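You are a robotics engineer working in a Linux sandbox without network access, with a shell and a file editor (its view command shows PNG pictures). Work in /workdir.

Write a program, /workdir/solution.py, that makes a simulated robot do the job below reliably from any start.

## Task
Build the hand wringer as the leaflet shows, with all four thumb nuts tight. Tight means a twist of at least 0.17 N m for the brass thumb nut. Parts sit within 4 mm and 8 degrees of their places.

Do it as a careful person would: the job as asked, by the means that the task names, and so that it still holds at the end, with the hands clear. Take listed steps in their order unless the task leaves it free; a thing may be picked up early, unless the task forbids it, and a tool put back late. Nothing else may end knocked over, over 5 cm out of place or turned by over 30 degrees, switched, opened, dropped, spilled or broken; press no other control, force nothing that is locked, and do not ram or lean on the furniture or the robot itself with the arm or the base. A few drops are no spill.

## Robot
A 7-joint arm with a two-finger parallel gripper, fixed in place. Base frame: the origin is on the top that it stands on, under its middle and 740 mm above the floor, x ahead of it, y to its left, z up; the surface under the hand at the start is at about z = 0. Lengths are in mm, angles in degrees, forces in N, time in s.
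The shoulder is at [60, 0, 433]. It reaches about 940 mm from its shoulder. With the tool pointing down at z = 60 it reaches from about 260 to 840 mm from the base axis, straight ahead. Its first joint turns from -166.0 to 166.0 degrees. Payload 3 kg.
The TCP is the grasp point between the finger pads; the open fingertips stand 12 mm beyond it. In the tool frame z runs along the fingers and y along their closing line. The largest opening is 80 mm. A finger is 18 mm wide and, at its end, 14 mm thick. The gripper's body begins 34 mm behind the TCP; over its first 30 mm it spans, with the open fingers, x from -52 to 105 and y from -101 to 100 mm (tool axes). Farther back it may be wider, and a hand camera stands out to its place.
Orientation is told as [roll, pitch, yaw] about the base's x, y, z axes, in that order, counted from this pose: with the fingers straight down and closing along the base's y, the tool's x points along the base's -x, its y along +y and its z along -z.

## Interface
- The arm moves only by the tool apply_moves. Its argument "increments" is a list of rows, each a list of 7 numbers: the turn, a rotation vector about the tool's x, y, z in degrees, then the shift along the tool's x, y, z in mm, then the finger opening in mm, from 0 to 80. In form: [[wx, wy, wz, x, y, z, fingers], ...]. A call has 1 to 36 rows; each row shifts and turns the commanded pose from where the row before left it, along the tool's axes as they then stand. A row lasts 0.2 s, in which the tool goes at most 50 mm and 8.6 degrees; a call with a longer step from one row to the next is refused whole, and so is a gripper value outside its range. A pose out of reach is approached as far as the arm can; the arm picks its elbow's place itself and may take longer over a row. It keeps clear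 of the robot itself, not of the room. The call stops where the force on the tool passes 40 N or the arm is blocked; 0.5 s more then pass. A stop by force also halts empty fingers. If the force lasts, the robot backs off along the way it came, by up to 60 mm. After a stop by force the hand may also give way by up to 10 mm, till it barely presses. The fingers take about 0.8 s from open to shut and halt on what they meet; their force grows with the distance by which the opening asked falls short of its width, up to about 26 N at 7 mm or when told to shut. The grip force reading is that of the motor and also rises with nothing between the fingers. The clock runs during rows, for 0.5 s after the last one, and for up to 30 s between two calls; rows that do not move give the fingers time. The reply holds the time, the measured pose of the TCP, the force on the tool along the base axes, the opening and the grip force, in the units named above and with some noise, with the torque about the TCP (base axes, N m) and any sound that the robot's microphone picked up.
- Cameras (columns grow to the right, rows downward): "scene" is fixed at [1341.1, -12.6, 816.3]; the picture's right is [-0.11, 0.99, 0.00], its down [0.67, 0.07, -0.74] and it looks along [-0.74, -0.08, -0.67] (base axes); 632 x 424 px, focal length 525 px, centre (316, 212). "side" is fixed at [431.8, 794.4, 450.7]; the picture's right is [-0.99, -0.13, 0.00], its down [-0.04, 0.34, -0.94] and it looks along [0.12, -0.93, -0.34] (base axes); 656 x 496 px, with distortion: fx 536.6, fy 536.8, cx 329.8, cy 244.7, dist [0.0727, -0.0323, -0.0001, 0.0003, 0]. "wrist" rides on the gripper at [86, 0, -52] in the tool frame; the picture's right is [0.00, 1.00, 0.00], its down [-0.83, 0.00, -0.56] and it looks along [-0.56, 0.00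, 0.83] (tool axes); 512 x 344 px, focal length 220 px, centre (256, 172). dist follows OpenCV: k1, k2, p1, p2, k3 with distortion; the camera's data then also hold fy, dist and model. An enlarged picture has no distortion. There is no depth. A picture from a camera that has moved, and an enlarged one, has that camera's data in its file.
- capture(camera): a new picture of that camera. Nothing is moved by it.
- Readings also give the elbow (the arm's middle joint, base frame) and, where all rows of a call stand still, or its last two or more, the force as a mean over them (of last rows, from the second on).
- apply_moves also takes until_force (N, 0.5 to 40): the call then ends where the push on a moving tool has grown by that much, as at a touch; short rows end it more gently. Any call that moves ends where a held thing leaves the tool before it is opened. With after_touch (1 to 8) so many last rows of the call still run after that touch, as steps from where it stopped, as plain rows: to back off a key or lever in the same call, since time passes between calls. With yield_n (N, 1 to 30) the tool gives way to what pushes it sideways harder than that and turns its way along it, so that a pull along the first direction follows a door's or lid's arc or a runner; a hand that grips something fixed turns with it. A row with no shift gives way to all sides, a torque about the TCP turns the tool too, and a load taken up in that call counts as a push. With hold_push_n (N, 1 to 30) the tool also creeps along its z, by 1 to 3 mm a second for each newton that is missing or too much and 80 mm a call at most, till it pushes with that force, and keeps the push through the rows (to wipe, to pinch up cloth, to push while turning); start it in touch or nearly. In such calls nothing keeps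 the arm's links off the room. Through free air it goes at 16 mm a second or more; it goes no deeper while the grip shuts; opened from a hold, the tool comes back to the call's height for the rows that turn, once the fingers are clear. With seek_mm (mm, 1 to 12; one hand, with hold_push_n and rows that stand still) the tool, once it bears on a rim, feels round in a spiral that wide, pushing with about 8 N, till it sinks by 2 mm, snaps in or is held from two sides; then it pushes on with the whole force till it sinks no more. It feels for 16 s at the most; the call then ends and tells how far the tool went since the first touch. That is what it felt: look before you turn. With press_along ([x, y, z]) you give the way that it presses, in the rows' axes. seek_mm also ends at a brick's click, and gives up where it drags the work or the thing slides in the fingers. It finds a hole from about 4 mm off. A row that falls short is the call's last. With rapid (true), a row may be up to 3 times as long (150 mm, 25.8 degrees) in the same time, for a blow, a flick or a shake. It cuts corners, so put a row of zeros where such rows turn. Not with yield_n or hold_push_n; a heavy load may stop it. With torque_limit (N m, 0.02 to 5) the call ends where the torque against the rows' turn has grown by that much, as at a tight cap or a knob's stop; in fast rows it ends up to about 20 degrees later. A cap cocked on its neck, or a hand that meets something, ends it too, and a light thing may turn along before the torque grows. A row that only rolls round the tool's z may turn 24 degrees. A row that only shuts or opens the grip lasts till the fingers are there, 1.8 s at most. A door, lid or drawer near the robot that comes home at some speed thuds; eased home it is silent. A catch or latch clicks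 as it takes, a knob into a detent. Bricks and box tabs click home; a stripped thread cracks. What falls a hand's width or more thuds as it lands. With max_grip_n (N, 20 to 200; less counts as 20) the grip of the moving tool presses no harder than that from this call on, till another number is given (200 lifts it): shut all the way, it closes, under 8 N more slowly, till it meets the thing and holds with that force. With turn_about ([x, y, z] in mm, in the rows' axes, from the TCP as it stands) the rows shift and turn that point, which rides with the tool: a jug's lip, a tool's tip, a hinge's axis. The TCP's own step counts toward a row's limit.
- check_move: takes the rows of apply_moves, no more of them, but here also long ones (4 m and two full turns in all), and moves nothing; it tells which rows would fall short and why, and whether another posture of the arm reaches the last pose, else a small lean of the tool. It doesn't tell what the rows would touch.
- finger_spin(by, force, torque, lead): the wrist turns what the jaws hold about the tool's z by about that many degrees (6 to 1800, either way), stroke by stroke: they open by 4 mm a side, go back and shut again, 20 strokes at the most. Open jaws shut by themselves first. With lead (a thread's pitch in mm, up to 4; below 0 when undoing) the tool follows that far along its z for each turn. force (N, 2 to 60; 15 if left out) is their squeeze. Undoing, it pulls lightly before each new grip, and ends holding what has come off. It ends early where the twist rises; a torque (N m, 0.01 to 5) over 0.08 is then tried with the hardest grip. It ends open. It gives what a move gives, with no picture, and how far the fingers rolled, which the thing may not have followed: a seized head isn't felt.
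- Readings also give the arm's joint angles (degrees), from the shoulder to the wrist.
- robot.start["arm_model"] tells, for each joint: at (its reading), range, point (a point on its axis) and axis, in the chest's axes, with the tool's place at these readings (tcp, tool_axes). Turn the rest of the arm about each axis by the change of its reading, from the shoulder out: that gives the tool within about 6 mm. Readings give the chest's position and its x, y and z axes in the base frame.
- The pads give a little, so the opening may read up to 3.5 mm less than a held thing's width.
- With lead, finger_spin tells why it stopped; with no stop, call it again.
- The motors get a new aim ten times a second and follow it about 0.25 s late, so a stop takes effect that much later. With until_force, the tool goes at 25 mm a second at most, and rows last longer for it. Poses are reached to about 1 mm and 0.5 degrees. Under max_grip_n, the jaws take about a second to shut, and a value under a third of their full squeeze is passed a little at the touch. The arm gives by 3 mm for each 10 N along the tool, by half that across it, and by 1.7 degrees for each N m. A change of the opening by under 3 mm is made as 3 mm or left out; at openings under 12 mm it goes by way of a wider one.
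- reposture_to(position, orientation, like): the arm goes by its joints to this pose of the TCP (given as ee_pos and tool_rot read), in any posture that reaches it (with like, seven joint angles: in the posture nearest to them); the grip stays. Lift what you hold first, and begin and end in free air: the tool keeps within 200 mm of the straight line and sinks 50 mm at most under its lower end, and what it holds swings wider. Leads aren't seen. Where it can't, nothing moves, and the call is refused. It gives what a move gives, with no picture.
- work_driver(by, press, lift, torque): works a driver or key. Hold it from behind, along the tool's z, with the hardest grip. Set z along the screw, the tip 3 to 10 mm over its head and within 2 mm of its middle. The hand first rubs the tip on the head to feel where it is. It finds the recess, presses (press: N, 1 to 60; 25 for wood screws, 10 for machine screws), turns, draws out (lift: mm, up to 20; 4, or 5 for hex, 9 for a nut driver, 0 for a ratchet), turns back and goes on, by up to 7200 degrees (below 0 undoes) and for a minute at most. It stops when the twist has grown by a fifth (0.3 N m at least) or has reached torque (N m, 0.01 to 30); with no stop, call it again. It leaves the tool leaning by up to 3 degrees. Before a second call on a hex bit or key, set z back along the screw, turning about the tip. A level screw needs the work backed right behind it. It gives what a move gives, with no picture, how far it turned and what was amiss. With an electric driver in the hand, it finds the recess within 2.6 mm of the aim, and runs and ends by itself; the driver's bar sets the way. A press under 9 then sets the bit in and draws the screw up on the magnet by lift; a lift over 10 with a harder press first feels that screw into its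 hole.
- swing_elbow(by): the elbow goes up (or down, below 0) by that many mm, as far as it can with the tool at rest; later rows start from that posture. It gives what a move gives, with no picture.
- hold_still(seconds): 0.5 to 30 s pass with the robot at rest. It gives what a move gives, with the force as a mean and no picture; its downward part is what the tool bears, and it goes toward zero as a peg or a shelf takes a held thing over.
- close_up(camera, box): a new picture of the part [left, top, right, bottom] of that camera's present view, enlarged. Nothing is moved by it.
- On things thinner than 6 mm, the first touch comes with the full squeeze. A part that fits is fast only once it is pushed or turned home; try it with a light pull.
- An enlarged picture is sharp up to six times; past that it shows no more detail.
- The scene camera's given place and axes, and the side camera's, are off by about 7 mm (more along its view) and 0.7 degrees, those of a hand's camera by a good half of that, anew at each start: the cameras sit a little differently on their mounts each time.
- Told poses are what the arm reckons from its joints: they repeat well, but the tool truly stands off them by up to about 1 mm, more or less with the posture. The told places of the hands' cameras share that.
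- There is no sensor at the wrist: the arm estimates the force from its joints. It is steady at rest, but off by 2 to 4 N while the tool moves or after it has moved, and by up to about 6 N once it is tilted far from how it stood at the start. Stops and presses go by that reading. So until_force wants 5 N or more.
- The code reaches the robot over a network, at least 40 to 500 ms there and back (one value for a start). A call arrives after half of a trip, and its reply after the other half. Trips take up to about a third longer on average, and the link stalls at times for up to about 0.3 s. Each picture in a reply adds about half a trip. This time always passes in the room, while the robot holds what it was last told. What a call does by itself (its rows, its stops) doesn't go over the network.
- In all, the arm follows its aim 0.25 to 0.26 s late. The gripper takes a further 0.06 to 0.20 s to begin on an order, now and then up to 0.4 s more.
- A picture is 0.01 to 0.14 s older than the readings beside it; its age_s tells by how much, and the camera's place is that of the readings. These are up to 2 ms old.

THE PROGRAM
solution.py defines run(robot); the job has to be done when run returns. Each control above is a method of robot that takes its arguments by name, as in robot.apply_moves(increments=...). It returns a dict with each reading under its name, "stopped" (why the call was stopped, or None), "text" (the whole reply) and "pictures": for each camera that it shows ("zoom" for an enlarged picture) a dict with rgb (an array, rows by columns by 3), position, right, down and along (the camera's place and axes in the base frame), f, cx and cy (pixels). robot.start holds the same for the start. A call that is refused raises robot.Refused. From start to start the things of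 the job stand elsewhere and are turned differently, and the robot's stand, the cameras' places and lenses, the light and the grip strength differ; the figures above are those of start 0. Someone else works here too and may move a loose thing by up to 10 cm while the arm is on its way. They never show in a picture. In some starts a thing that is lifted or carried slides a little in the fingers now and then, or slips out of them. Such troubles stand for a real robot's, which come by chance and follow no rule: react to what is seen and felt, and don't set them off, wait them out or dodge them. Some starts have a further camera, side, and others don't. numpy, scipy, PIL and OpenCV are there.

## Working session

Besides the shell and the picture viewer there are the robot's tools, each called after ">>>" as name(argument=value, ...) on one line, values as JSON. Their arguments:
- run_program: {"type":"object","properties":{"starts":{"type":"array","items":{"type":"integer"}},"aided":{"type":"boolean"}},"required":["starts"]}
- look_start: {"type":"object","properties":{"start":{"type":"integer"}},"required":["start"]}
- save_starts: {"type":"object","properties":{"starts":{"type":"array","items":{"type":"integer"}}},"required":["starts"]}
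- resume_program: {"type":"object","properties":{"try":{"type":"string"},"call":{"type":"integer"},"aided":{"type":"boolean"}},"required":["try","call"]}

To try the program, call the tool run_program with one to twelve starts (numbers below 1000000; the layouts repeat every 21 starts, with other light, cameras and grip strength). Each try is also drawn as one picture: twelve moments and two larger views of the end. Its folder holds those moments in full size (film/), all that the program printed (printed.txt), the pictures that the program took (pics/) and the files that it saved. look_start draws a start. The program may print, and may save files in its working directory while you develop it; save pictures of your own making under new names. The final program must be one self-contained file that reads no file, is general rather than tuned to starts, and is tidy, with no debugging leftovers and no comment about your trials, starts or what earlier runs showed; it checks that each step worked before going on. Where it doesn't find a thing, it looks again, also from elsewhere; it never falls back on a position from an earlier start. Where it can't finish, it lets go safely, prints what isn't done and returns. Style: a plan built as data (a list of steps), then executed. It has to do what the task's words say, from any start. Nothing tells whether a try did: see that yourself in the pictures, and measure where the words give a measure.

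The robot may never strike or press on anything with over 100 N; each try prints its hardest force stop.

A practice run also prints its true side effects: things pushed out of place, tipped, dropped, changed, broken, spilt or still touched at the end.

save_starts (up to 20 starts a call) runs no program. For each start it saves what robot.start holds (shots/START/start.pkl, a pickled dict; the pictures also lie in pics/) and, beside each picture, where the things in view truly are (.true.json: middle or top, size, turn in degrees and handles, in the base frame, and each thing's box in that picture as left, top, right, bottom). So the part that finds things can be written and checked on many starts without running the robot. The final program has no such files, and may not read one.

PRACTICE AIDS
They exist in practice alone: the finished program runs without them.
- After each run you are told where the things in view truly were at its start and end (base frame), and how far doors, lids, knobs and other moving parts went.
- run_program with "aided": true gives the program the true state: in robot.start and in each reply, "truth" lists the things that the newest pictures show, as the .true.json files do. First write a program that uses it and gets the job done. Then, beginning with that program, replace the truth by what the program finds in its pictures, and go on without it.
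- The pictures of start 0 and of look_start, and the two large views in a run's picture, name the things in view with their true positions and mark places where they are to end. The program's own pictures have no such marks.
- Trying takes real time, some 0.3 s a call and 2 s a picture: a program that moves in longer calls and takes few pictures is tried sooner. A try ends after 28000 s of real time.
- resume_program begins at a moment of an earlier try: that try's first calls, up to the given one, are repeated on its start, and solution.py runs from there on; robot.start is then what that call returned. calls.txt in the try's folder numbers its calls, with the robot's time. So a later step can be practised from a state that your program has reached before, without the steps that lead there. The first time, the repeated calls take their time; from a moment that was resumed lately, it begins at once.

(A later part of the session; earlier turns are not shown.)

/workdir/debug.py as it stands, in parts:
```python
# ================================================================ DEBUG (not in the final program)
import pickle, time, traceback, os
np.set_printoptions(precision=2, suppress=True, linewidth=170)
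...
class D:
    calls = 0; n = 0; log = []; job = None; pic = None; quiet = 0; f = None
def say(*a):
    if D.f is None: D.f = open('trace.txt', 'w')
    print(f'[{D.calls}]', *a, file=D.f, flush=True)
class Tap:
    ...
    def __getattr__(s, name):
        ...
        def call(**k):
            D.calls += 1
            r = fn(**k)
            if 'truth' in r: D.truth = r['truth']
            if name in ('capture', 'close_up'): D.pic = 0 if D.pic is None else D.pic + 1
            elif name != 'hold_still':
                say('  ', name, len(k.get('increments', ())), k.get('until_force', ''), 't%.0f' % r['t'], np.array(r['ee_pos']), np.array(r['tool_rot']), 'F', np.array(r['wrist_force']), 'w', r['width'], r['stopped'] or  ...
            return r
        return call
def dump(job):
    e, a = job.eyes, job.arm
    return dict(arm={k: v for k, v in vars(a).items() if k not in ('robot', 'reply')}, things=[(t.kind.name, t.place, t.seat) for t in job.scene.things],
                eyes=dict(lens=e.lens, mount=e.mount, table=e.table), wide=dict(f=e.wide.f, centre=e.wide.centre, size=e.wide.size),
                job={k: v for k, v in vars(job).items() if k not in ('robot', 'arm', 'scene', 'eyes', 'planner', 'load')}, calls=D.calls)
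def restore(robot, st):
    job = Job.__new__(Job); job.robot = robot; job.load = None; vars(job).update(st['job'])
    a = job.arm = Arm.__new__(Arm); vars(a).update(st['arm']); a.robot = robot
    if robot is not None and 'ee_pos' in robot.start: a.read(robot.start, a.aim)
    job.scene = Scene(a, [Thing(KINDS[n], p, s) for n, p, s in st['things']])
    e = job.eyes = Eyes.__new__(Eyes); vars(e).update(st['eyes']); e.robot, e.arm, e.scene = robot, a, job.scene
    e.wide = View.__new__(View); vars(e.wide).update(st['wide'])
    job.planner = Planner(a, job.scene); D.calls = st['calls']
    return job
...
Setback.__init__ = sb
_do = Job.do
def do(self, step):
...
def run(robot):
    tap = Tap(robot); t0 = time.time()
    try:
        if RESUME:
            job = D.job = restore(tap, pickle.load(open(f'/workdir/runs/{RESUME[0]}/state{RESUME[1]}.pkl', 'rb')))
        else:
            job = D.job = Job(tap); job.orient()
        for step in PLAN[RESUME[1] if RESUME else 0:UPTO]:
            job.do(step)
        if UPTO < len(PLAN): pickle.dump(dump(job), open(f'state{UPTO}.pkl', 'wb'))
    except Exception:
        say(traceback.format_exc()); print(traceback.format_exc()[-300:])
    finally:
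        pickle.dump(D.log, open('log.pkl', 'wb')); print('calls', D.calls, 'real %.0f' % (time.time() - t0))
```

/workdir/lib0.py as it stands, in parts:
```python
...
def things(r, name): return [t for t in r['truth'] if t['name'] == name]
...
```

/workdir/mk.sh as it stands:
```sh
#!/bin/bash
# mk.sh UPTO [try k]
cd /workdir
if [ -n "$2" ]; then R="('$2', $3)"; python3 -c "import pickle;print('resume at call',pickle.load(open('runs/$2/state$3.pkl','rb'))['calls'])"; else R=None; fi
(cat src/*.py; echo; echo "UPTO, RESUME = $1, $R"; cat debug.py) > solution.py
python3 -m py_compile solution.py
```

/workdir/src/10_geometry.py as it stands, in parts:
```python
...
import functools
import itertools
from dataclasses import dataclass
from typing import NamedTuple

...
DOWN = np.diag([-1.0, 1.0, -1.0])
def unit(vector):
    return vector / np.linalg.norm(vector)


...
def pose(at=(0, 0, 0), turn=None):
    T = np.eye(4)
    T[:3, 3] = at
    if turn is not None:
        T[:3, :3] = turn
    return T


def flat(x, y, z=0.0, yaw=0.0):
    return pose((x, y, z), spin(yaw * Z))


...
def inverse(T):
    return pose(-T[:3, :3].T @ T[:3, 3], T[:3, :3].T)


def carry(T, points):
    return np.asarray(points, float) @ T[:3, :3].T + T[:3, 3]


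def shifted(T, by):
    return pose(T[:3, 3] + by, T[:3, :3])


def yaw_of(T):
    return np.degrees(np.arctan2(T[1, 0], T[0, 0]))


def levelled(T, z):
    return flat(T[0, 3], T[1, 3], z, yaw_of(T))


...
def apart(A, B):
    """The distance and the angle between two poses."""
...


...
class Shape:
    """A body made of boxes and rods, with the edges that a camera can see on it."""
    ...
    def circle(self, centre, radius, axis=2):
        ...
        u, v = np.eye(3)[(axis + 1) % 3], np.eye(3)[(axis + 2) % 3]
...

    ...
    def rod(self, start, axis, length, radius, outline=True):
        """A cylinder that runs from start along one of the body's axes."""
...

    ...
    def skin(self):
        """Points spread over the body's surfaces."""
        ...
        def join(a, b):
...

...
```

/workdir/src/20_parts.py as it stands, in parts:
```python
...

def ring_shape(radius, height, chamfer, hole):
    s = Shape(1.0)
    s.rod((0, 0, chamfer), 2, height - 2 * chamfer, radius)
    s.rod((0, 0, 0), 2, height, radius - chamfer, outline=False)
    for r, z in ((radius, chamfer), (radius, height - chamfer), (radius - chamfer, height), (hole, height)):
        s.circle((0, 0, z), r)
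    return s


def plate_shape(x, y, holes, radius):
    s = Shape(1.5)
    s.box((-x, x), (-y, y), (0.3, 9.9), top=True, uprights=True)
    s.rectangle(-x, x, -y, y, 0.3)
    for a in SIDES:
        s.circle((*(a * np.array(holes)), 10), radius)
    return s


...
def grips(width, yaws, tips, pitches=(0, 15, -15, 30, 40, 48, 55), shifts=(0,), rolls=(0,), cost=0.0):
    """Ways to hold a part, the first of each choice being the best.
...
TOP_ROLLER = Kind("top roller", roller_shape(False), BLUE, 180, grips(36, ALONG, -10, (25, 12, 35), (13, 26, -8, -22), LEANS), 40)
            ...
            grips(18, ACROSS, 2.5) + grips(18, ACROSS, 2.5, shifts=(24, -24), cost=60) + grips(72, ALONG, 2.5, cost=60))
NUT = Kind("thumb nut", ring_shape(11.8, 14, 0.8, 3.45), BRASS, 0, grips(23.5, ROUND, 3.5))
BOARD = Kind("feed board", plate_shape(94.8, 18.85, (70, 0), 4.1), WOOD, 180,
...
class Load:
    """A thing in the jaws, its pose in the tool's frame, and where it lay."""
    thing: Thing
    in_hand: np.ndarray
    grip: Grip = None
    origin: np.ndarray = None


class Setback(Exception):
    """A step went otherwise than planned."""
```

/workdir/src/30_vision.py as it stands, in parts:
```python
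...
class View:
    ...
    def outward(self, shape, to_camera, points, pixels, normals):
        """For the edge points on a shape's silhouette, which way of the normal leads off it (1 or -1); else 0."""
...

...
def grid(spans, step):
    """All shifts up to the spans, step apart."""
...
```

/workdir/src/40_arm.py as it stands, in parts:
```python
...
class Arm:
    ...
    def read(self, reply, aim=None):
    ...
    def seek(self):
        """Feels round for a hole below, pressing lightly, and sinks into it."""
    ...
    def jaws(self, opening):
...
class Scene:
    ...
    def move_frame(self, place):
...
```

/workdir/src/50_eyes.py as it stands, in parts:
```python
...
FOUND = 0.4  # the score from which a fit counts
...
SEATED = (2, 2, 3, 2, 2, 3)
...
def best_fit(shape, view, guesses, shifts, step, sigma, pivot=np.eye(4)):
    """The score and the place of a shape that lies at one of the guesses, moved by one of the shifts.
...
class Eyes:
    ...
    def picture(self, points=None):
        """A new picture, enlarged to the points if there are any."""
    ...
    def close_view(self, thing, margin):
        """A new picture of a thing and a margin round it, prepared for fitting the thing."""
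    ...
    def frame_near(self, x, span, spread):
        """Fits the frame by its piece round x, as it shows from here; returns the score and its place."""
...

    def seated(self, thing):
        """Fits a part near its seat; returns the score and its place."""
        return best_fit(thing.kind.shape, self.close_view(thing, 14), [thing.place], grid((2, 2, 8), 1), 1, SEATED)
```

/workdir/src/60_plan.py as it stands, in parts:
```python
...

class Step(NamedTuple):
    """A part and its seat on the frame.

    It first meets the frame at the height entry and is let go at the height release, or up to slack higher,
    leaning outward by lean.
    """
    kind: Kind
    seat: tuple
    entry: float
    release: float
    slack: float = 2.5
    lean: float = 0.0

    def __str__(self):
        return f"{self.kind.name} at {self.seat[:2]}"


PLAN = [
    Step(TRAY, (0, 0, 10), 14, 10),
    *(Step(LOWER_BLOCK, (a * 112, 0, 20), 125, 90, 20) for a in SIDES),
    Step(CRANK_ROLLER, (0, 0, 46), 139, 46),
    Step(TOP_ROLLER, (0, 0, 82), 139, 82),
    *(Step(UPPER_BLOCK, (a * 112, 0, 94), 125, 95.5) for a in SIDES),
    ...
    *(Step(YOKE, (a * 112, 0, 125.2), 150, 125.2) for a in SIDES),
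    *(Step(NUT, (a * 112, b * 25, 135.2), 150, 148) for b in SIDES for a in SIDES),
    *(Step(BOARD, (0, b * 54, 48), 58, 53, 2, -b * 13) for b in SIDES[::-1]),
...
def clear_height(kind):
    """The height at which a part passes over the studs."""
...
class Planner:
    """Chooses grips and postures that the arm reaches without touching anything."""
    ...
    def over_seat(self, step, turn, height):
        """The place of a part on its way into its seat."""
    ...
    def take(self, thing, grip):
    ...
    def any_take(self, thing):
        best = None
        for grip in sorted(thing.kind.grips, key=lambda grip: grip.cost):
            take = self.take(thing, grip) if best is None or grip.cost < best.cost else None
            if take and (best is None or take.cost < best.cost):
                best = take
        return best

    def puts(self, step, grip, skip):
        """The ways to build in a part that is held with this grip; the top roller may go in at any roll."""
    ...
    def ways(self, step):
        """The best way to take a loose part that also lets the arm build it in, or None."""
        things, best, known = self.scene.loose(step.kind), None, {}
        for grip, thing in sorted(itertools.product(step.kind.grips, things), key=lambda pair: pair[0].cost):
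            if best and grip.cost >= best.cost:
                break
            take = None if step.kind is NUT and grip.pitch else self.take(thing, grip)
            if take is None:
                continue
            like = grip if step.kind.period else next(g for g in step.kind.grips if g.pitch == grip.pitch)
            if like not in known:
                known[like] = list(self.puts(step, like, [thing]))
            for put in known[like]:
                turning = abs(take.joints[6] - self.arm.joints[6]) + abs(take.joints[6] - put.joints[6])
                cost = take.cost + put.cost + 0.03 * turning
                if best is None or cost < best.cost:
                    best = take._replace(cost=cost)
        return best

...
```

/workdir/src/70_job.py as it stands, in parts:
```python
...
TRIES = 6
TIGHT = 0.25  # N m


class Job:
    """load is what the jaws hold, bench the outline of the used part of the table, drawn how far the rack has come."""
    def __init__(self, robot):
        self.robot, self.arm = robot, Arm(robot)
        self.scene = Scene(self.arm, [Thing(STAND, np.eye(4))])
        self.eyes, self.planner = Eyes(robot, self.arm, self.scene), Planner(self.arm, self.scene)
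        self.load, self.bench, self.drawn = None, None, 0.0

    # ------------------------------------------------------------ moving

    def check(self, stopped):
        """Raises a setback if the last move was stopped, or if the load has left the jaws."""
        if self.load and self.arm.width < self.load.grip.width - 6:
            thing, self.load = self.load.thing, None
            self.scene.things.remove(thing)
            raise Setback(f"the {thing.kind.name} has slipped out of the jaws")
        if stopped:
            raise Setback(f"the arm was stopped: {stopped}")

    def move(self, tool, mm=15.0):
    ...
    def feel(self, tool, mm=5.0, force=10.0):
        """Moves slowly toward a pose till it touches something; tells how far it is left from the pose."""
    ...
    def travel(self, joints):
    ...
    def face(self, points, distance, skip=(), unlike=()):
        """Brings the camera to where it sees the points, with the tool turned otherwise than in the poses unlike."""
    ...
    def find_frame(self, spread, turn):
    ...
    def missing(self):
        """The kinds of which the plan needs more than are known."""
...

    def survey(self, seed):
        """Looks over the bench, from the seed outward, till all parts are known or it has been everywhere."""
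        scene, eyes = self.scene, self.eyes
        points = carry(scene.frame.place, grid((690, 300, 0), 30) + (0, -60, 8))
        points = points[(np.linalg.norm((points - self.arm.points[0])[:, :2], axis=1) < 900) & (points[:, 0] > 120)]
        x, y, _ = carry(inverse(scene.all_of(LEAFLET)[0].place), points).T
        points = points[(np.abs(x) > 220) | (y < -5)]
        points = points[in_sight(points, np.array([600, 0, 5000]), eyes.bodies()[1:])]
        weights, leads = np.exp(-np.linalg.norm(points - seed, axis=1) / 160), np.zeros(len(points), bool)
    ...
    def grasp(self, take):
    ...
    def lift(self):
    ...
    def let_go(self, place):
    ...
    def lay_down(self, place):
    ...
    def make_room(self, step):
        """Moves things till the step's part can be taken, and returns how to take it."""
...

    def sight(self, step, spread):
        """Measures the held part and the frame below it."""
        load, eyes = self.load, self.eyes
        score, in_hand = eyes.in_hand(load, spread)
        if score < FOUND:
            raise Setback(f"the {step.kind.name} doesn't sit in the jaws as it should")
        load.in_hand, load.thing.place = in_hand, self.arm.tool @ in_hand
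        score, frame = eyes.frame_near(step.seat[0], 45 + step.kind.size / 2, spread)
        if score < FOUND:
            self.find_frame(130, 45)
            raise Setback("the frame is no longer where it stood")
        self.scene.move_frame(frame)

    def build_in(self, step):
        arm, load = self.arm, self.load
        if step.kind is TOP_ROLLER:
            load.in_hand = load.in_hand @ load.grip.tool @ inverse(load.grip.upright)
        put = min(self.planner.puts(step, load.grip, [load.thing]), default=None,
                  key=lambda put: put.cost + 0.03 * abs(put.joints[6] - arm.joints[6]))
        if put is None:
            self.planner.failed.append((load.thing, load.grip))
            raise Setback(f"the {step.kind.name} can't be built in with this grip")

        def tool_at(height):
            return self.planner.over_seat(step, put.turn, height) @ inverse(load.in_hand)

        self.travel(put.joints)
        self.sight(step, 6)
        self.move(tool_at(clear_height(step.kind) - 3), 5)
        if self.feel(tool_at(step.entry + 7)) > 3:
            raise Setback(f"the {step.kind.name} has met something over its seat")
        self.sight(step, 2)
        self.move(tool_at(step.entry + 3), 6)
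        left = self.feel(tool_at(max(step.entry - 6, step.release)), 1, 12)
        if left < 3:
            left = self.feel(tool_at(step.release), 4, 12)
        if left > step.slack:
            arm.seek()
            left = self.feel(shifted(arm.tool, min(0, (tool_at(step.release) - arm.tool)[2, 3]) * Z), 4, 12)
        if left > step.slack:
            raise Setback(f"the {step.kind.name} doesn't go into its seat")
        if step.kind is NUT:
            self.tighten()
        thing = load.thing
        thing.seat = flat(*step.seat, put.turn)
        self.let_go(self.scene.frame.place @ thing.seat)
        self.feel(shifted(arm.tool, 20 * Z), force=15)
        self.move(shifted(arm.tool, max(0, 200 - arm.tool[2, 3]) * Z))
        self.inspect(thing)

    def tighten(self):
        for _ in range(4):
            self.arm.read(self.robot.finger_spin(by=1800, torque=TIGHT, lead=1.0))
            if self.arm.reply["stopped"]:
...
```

```bash
cd /workdir && rm -rf src_bak2 && cp -r src src_bak2 && python3 - <<'EOF'
p='src/20_parts.py'; s=open(p).read()
old=s[s.index("def ring_shape"):s.index("def plate_shape")]
new='''def ring_shape(radius, height, chamfer, hole, hub=0):
    s = Shape(1.0)
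    s.rod((0, 0, hub + chamfer), 2, height - hub - 2 * chamfer, radius)
    s.rod((0, 0, hub), 2, height - hub, radius - chamfer, outline=False)
    s.rod((0, 0, 0), 2, height, 6.5, outline=False)
    for r, z in ((radius, hub + chamfer), (radius, height - chamfer), (radius - chamfer, height), (hole, height)):
        s.circle((0, 0, z), r)
    return s


'''
s=s.replace(old,new).replace("ring_shape(11.8, 14, 0.8, 3.45)","ring_shape(11.8, 14, 0.8, 3.45, hub=4)")
open(p,'w').write(s)

p='src/60_plan.py'; s=open(p).read()
old=s[s.index("class Step(NamedTuple)"):s.index("    def __str__")]
new='''class Step(NamedTuple):
    """A part and its seat on the frame.

    It first meets the frame at the height entry and is let go at the height release, or up to slack higher,
    leaning outward by lean. A nut is then turned down with this torque, in N m.
    """
    kind: Kind
    seat: tuple
    entry: float
    release: float
    slack: float = 2.5
    lean: float = 0.0
    torque: float = 0.0

'''
s=s.replace(old,new)
s=s.replace("Step(NUT, (a * 112, b * 25, 135.2), 150, 148)","Step(NUT, (a * 112, b * 25, 135.2), 150, 141.5, torque=0.27)")
s=s.replace("take = None if step.kind is NUT and grip.pitch else self.take(thing, grip)","take = self.take(thing, grip)")
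open(p,'w').write(s)

p='src/50_eyes.py'; s=open(p).read()
old=s[s.index("    def seated(self"):]
new='''    def seated(self, thing, rise):
        """Fits a part that is up to rise over its seat; returns the score and how it stands off the seat.

        Up to 2 mm along the line of sight are put down to the picture.
        """
        shape, view = thing.kind.shape, self.close_view(thing, 8 + rise)
        score, place = best_fit(shape, view, [shifted(thing.place, rise / 2 * Z)], grid((2, 2, 3 + rise / 2), 1), 1, SEATED)
        ray = unit((place - view.camera)[:3, 3])
        return score, inverse(thing.place) @ shifted(place, np.clip((thing.place - place)[:3, 3] @ ray, -2, 2) * ray)
'''
s=s.replace(old,new); open(p,'w').write(s)

p='src/70_job.py'; s=open(p).read()
s=s.replace("TIGHT = 0.25  # N m\n","TIGHT = 0.2  # N m, the least twist that counts\n")
s=s.replace('''        self.load, self.bench, self.drawn = None, None, 0.0
''','''        self.load, self.bench, self.drawn = None, None, 0.0
        self.built, self.trouble = {}, None
''')
s=s.replace('''            thing, self.load = self.load.thing, None
            self.scene.things.remove(thing)
            raise Setback(f"the {thing.kind.name} has slipped out of the jaws")
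''','''            thing, self.load = self.load.thing, None
            self.forget([thing], self.arm.tool)
            raise Setback(f"the {thing.kind.name} has slipped out of the jaws")
''')
s=s.replace('''            self.scene.things.remove(thing)
            raise Setback(f"the {thing.kind.name} is no longer where it lay")''','''            self.forget([thing], thing.place)
            raise Setback(f"the {thing.kind.name} is no longer where it lay")''')
s=s.replace('''    def survey(self, seed):''','''    def forget(self, things, place):
        """Strikes things off the scene, to be looked for from this place outward."""
        self.scene.things = [thing for thing in self.scene.things if thing not in things]
        self.trouble = place[:3, 3] * (1, 1, 0)

    def survey(self, seed):''')
old=s[s.index("    def build_in(self"):]
new='''    def build_in(self, step):
        arm, load = self.arm, self.load
        put = min(self.planner.puts(step, load.grip, [load.thing]), default=None,
                  key=lambda put: put.cost + 0.03 * abs(put.joints[6] - arm.joints[6]))
        if put is None:
            raise Setback(f"the {step.kind.name} can't be built in with this grip")

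        def tool_at(height):
            return self.planner.over_seat(step, put.turn, height) @ inverse(load.in_hand)

        self.travel(put.joints)
        self.sight(step, 6)
        self.move(tool_at(clear_height(step.kind) - 3), 5)
        if self.feel(tool_at(step.entry + 7)) > 3:
            raise Setback(f"the {step.kind.name} has met something over its seat")
        self.sight(step, 2)
        self.move(tool_at(step.entry + 3), 6)
        left = self.feel(tool_at(max(step.entry - 6, step.release)), 1, 12)
        if left < 1.5:
            self.feel(tool_at(step.release), 4, 12)
        if (arm.tool - tool_at(step.release))[2, 3] > step.slack:
            arm.seek()
            self.feel(shifted(arm.tool, min(0, (tool_at(step.release) - arm.tool)[2, 3]) * Z), 4, 12)
        if (arm.tool - tool_at(step.release))[2, 3] > step.slack:
            raise Setback(f"the {step.kind.name} doesn't go into its seat")
        self.built[step], load.thing.seat = load.thing, flat(*step.seat, put.turn)
        self.let_go(self.scene.frame.place @ load.thing.seat)
        self.rise()

    def inspect(self, step, rise=8):
        """How the step's part stands off its seat, in mm and degrees, as seen from up to three sides; None if not seen."""
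        thing, tools, offs = self.built[step], [], []
        for _ in range(3):
            self.face(carry(thing.place, thing.kind.shape.skin[::7]), 60 + max(90, thing.kind.size), [thing], tools)
            tools.append(self.arm.tool)
            self.sight_frame(step, 3)
            score, off = self.eyes.seated(thing, rise)
            if score > FOUND:
                offs.append(apart(np.eye(4), off))
                if offs[-1][0] < 2.5 and offs[-1][1] < 6:
                    break
        return min(offs, default=None)

    def fit(self, step):
        """Builds in the step's part, and makes sure that it sits in its place."""
        if step not in self.built:
            if not self.load:
                if step.kind in self.missing():
                    self.survey(self.scene.frame.place[:3, 3] if self.trouble is None else self.trouble)
                self.grasp(self.make_room(step))
                self.lift()
                if step.kind is TOP_ROLLER:
                    self.load.in_hand = self.load.in_hand @ self.load.grip.tool @ inverse(self.load.grip.upright)
            self.build_in(step)
        off = self.inspect(step)
        if off is None:
            self.forget([self.built.pop(step)], self.arm.tool)
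            raise Setback(f"the {step.kind.name} is not to be seen in its seat")
        if off[0] > (8 if step.torque else 3.5) or off[1] > 7:
            raise Setback(f"the {step.kind.name} stands {off[0]:.0f} mm and {off[1]:.0f} degrees off its seat")

    def tighten(self, step):
        """Turns a nut down till it is tight."""
        arm, nut, grip = self.arm, self.built[step], NUT.grips[0]
        put = min(self.planner.puts(step, grip, [nut]), default=None, key=lambda put: put.cost + 0.1 * abs(put.joints[6] + 60))
        if put is None:
            raise Setback("the jaws can't get at the nut")
        arm.jaws(grip.width + 9)
        self.travel(put.joints)
        self.sight_frame(step, 6)
        tool, twist_felt = self.planner.over_seat(step, put.turn, 138) @ grip.tool, 0.0
        for _ in range(8):
            if self.feel(pose(tool[:3, 3], levelled(arm.tool, 0)[:3, :3] @ flat(0, 0, 0, 180)[:3, :3] @ DOWN), 3) > 2:
                raise Setback("something is in the way of the jaws at the nut")
            if stopped := arm.read(self.robot.finger_spin(by=900, torque=step.torque, lead=1.0)):
                twist_felt = max(map(float, re.findall(r"(\\d+\\.\\d+) N m", stopped)), default=0.0)
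                break
        self.rise()
        off = self.inspect(step)
        if twist_felt < TIGHT or off is None or off[0] > 2.5:
            raise Setback("the nut is not yet tight")

    # ------------------------------------------------------------ setbacks

    def rise(self):
        """Lifts the hand straight up, gently at first."""
        self.feel(shifted(self.arm.tool, 25 * Z), force=15)
        self.move(shifted(self.arm.tool, max(0, 200 - self.arm.tool[2, 3]) * Z))

    def recover(self):
        """Brings the hand clear after a setback; a part that has failed twice is laid back, to be taken anew."""
        self.feel(shifted(self.arm.tool, 25 * Z), force=15)
        if self.load:
            self.load.setbacks += 1
            if self.load.setbacks > 1:
                thing, origin = self.load.thing, self.load.origin
                self.planner.failed.append((thing, self.load.grip))
                self.lay_down(origin)

    def persist(self, action, *arguments):
        """Does something, beginning anew after each setback; tells whether it got done."""
        for attempt in range(TRIES):
            try:
                if attempt:
                    self.recover()
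                action(*arguments)
                return True
            except Setback as setback:
                print(f"Setback: {setback}.")
        return False

    def finish(self):
        """Lays down what the jaws still hold, and takes the hand clear."""
        if self.load:
            self.lay_down(self.load.origin)
        self.move(shifted(self.arm.tool, max(0, 280 - self.arm.tool[2, 3]) * Z))


def run(robot):
    job, todo = Job(robot), list(PLAN)
    if job.persist(job.orient):
        while todo and job.persist(job.fit, todo[0]) and (not todo[0].torque or job.persist(job.tighten, todo[0])):
            todo.pop(0)
    job.persist(job.finish)
    print("Not done: " + "; ".join(map(str, todo)) if todo else "The wringer is built.")
'''
s=s.replace(old,new)
old=s[s.index("        score, frame = eyes.frame_near("):s.index("    def build_in")]
new='''        self.sight_frame(step, spread)

'''
s=s.replace(old,new)
s=s.replace('''    def sight(self, step, spread):''','''    def sight_frame(self, step, spread):
        """Measures the frame round the step's seat."""
        score, frame = self.eyes.frame_near(step.seat[0], 45 + step.kind.size / 2, spread)
        if score < FOUND:
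            self.find_frame(130, 45)
            raise Setback("the frame is no longer where it stood")
        self.scene.move_frame(frame)

    def sight(self, step, spread):''')
s=s.replace("pose(tool[:3, 3], levelled(arm.tool, 0)[:3, :3] @ flat(0, 0, 0, 180)[:3, :3] @ DOWN)","flat(*centre, yaw_of(arm.tool) + 180) @ pose(turn=DOWN)")
s=s.replace("tool, twist_felt = self.planner.over_seat(step, put.turn, 138) @ grip.tool, 0.0","centre, twist_felt = (self.planner.over_seat(step, 0, 138) @ grip.tool)[:3, 3], 0.0")
open(p,'w').write(s)
p='src/20_parts.py'; s=open(p).read()
s=s.replace("    origin: np.ndarray = None\n","    origin: np.ndarray = None\n    setbacks: int = 0\n"); open(p,'w').write(s)
p='src/10_geometry.py'; s=open(p).read()
s=s.replace("import itertools\n","import itertools\nimport re\n"); open(p,'w').write(s)

p='debug.py'; s=open(p).read()
s=s.replace("not in ('robot', 'arm', 'scene', 'eyes', 'planner', 'load')}, calls=D.calls)","not in ('robot', 'arm', 'scene', 'eyes', 'planner', 'load', 'built')}, calls=D.calls,\n                built={PLAN.index(s): job.scene.things.index(t) for s, t in job.built.items()})")
s=s.replace("job.load = None; vars(job)","job.load = job.trouble = None; vars(job)")
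s=s.replace("    job.planner = Planner(a, job.scene);","    job.built = {PLAN[k]: job.scene.things[i] for k, i in st.get('built', {}).items()}\n    job.planner = Planner(a, job.scene);")
old=s[s.index("_do = Job.do"):]
new='''_inspect = Job.inspect
def inspect(self, step, *a):
    r = _inspect(self, step, *a); say('inspect', step, r and np.array(r)); return r
Job.inspect = inspect
def print(*a, **k):
    if 'file' in k: __builtins__['print'](*a, **k) if isinstance(__builtins__, dict) else __builtins__.print(*a, **k)
    else: sys.stdout.write('[%d s%s] %s\\n' % (D.calls, getattr(D, 'k', ''), ' '.join(map(str, a))[:400]))
_run = run
def run(robot):
    tap = Tap(robot); t0 = time.time()
    try:
        if RESUME:
            job = D.job = restore(tap, pickle.load(open(f'/workdir/runs/{RESUME[0]}/state{RESUME[1]}.pkl', 'rb')))
        else:
            job = D.job = Job(tap)
            if not job.persist(job.orient): return
        for k in range(RESUME[1] if RESUME else 0, UPTO + 1):
            if k == len(PLAN): job.persist(job.finish); print('DONE'); break
            pickle.dump(dump(job), open(f'state{k}.pkl', 'wb')); step = PLAN[k]; D.k = k
            if k == UPTO: break
            say('STEP', k, step, 'real %.0f' % (time.time() - t0))
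            if not (job.persist(job.fit, step) and (not step.torque or job.persist(job.tighten, step))): print('GAVE UP'); job.persist(job.finish); break
    except Exception:
        say(traceback.format_exc()); print(traceback.format_exc()[-300:])
    finally:
        pickle.dump(D.log, open('log.pkl', 'wb')); print('calls', D.calls, 'real %.0f' % (time.time() - t0))
'''
s=s.replace(old,new).replace("import pickle, time, traceback, os","import pickle, time, traceback, os, sys")
s=s.replace("r['text'][-400:].replace('\\n', ' ') if name == 'finger_spin' else ''","r['text'][r['text'].find('fingers rolled'):].replace('\\n', ' ')[:40] if name == 'finger_spin' else ''")
s=s.replace("r['stopped'] or '',","(r['stopped'] or '').split('; the commanded')[0],")
s=s.replace("            if 'truth' in r: D.truth = r['truth']\n","            if r.get('truth') and name in ('capture', 'close_up'): D.truths.append((D.calls, r['truth']))\n").replace("calls = 0; n = 0;","calls = 0; truths = []; n = 0;")
s=s.replace("pickle.dump(D.log, open('log.pkl', 'wb'));","pickle.dump(D.log, open('log.pkl', 'wb')); pickle.dump(D.truths, open('truths.pkl', 'wb'));")
open(p,'w').write(s)
EOF
./mk.sh 17 025_start0 11
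```

```text
resume at call 420
```

>>> resume_program(try="025_start0", call=420, aided=true)

```text
start 0: the program ran to its end; ended at 1296 s after 123 calls; force stops 0; side effects: none; picture: runs/027_start0/film.png
truly, at the start (base frame, mm): wringer frame middle [528.0, -207.0, 75.0], turned 136.0 degrees; drip tray middle [248.0, 60.0, 7.0], turned -115.0 degrees; crank roller middle [790.0, -441.0, 40.0], turned -113.0 degrees; top roller middle [735.0, -387.0, 40.0], turned -113.0 degrees; lower block middle [543.0, 64.0, 7.0], turned 124.0 degrees; upper block middle [551.0, -76.0, 11.0], turned 141.0 degrees; rubber buffer middle [460.0, 1.0, 8.0], turned 165.0 degrees; cheek yoke middle [404.0, -39.0, 5.0], turned -140.0 degrees; feed board middle [765.0, -137.0, 5.0], turned 134.0 degrees; lower block middle [498.0, 98.0, 7.0], turned 161.0 degrees; upper block middle [423.0, 21.0, 11.0], turned 136.0 degrees; rubber buffer middle [457.0, 137.0, 8.0], turned 136.0 degrees; cheek yoke middle [362.0, -58.0, 5.0], turned -129.0 degrees; feed board middle [702.0, -166.0, 5.0], turned 137.0 degrees; brass thumb nut middle [345.0, -117.0, 7.0], turned 149.0 degrees; brass thumb nut middle [283.0, -34.0, 7.0], turned 125.0 degrees
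truly, at the end (base frame, mm): wringer frame middle [528.0, -207.0, 75.0], turned 136.0 degrees; drip tray middle [528.0, -207.0, 17.0], turned 136.0 degrees; crank roller middle [507.0, -187.0, 46.0], turned 136.0 degrees; top roller middle [528.0, -207.0, 82.0], turned 136.0 degrees; lower block middle [608.0, -286.0, 27.0], turned 136.0 degrees; upper block middle [448.0, -129.0, 105.0], turned -44.0 degrees; rubber buffer middle [448.0, -129.0, 115.0], turned 166.0 degrees; cheek yoke middle [448.0, -129.0, 130.0], turned -44.0 degrees; feed board middle [765.0, -137.0, 5.0], turned 134.0 degrees; upper block middle [608.0, -286.0, 105.0], turned 136.0 degrees; rubber buffer middle [608.0, -287.0, 115.0], turned 168.0 degrees; cheek yoke middle [609.0, -286.0, 130.0], turned -44.0 degrees; feed board middle [702.0, -166.0, 5.0], turned 137.0 degrees; brass thumb nut middle [345.0, -117.0, 7.0], turned 149.0 degrees; brass thumb nut middle [283.0, -34.0, 7.0], turned 125.0 degrees; brass thumb nut middle [509.0, -27.0, 7.0], turned 173.0 degrees
[475 s11] Setback: the nut is not yet tight.
[488 s11] Setback: the nut is not yet tight.
[501 s11] Setback: the nut is not yet tight.
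[514 s11] Setback: the nut is not yet tight.
[527 s11] Setback: the nut is not yet tight.
[542 s11] Setback: the nut is not yet tight.
[542 s11] GAVE UP
[543 s11] calls 543 real 1018
```

```bash
cd /workdir && grep "finger_spin\|inspect\|fit.*nut\|stopped" runs/027_start0/trace.txt | cut -c1-260 | head -30
```

```text
[425] fit 0 thumb nut pic 0 score 0.93 at [617.29 -33.51   0.46] yaw -0.0 d [0.01 0.58 0.46] [ 0.04  0.02 -0.  ] 0.1s
[433] fit 1 thumb nut pic 1 score 0.77 at [ 627.75 -266.52  164.89] yaw -29.4 d [0.17 0.33 0.33] [ 0.34 -0.34 -0.  ] 0.0s
[433] fit 2 thumb nut pic 1 score 0.79 at [ 627.85 -266.47  164.85] yaw -29.4 d [0.23 0.43 0.29] [ 0.47 -0.45 -0.  ] 0.1s
[438] fit 4 thumb nut pic 3 score 0.75 at [ 627.54 -266.9   156.95] yaw -29.4 d [ 0.04  0.03 -0.  ] [ 0.03 -0.08 -0.  ] 0.0s
[438] fit 5 thumb nut pic 3 score 0.75 at [ 627.54 -266.9   156.95] yaw -29.4 d [0.04 0.02 0.  ] [ 0.03 -0.1  -0.  ] 0.1s
[449] fit 8 thumb nut pic 6 score 0.81 at [ 627.1  -266.83  141.02] yaw -29.4 d [-0.08 -0.12  1.7 ] [ 0.25  0.35 -0.  ] 0.1s
[453] fit 10 thumb nut pic 8 score 0.80 at [ 626.59 -267.19  141.77] yaw -29.4 d [-0.31  0.35  2.68] [0.38 0.25 0.  ] 0.1s
[457] fit 12 thumb nut pic 10 score 0.81 at [ 626.81 -266.51  141.36] yaw -29.4 d [0.26 0.19 2.61] [0.71 0.08 0.  ] 0.1s
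[457] inspect thumb nut at (-112, -25) [3.78 0.43]
[463]    finger_spin 0  t782 [ 626.5 -267.   150.5] [  -0.6    0.4 -150.5] F [ 0.8 -0.9 -0.4] w 36.9  fingers rolled: 900.0 strokes: 6 
[465]    finger_spin 0  t844 [ 626.  -267.1  151. ] [   0.3   -0.1 -151.3] F [ 1.8 -0.6 -0.4] w 35.8  fingers rolled: 900.0 strokes: 6 
[467]    finger_spin 0  t912 [ 626.5 -267.7  151.7] [ -0.3   0.3 -47.6] F [1.2 0.  0.5] w 35.8  fingers rolled: 676.0 strokes: 7 
[469]    finger_spin 0  t940 [ 626.3 -267.3  153.5] [  0.   -0.3 -21.3] F [ 0.7 -0.4  0.5] w 35.8 the twist at the wrist rose to the torque asked for fingers rolled: 153.0 strokes: 4 stopped 
[475] fit 15 thumb nut pic 13 score 0.80 at [ 626.93 -266.67  134.92] yaw -29.5 d [-0.27 -0.16 -4.3 ] [ 0.16  0.9  -0.  ] 0.1s
[475] inspect thumb nut at (-112, -25) [0.35 0.91]
[482]    finger_spin 0  t996 [ 626.3 -267.3  153.1] [  0.    0.1 -19.2] F [ 1.  -0.7  0.4] w 36.7 the twist at the wrist rose to the torque asked for fingers rolled: 406.0 strokes: 5 stopped 
[488] fit 18 thumb nut pic 16 score 0.78 at [ 627.29 -266.46  134.58] yaw -29.4 d [ 0.18  0.2  -4.68] [ 1.01 -0.5  -0.  ] 0.1s
[488] inspect thumb nut at (-112, -25) [0.2  1.13]
[495]    finger_spin 0  t1047 [ 626.7 -266.8  152.8] [ 0.  -0.3 40.5] F [ 0.8 -0.2 -0.1] w 36.7 the twist at the wrist rose to the torque asked for fingers rolled: 226.0 strokes: 5 stopped 
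[501] fit 21 thumb nut pic 19 score 0.77 at [ 627.3  -266.69  134.73] yaw -29.4 d [ 0.04  0.13 -4.7 ] [ 0.97 -0.38  0.  ] 0.1s
[501] inspect thumb nut at (-112, -25) [0.07 1.04]
[508]    finger_spin 0  t1105 [ 626.5 -267.3  152.7] [ 0.   0.  -9.1] F [1.  0.2 0.8] w 37.0 the twist at the wrist rose to the torque asked for fingers rolled: 388.0 strokes: 6 stopped 
[514] fit 24 thumb nut pic 22 score 0.77 at [ 627.39 -266.63  134.75] yaw -29.4 d [ 0.2   0.15 -4.56] [ 0.94 -0.68 -0.  ] 0.1s
[514] inspect thumb nut at (-112, -25) [0.21 1.15]
[521]    finger_spin 0  t1164 [ 626.3 -267.4  154. ] [  0.   -0.1 -78.6] F [ 0.7 -0.1  0.4] w 36.7 the twist at the wrist rose to the torque asked for fingers rolled: 468.0 strokes: 5 stopped 
[527] fit 27 thumb nut pic 25 score 0.81 at [ 626.52 -267.18  135.96] yaw -29.3 d [-0.51  0.17 -3.09] [-0.11  0.68  0.  ] 0.1s
[527] inspect thumb nut at (-112, -25) [0.38 0.69]
[534]    finger_spin 0  t1240 [ 624.9 -268.4  151.8] [  -0.2    0.  -159.6] F [ 2.1 -0.6  0.9] w 36.3  fingers rolled: 730.0 strokes: 7 
[536]    finger_spin 0  t1287 [ 626.5 -267.5  152.7] [  0.   -0.1 -22.1] F [1.2 0.4 1.1] w 36.7 the twist at the wrist rose to the torque asked for fingers rolled: 281.0 strokes: 5 stopped 
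[542] fit 30 thumb nut pic 28 score 0.77 at [ 627.2  -266.75  134.49] yaw -29.4 d [ 0.08  0.2  -4.82] [ 1.04 -0.38 -0.  ] 0.1s
```

```bash
cd /workdir && python3 - <<'EOF'
import pickle
T=pickle.load(open('runs/027_start0/truths.pkl','rb'))
for c,t in T:
    n=[x for x in t if 'nut' in x['name'] and abs(x['centre'][0]-620)<30]
    if n: print(c,[{k:v for k,v in x.items() if k not in('box','name')} for x in n])
print(len(T), [x['name'] for x in T[-1][1]])
EOF
sed -n 455,475p runs/027_start0/calls.txt; cat runs/027_start0/printed.txt | head
```

```text
29 ['wringer frame', 'drip tray', 'crank roller', 'top roller', 'lower block', 'upper block', 'rubber buffer', 'cheek yoke', 'feed board', 'upper block', 'rubber buffer', 'cheek yoke', 'feed board', 'brass thumb nut', 'brass thumb nut', 'brass thumb nut']
455 719.7 s hold_still
456 719.8 s close_up
457 720.4 s close_up
458 721.6 s apply_moves
459 725.4 s reposture_to
460 726.6 s hold_still
461 726.7 s close_up
462 729.5 s apply_moves
463 782.0 s finger_spin
464 783.3 s apply_moves
465 844.2 s finger_spin
466 845.2 s apply_moves
467 912.3 s finger_spin
468 913.6 s apply_moves
469 939.9 s finger_spin
470 941.7 s apply_moves
471 942.7 s apply_moves
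472 945.0 s reposture_to
473 946.2 s hold_still
474 946.3 s close_up
475 946.8 s close_up
[475 s11] Setback: the nut is not yet tight.
[488 s11] Setback: the nut is not yet tight.
[501 s11] Setback: the nut is not yet tight.
[514 s11] Setback: the nut is not yet tight.
[527 s11] Setback: the nut is not yet tight.
[542 s11] Setback: the nut is not yet tight.
[542 s11] GAVE UP
[543 s11] calls 543 real 1018
```

```bash
cd /workdir && ./mk.sh 3
```

```text
(no output)
```

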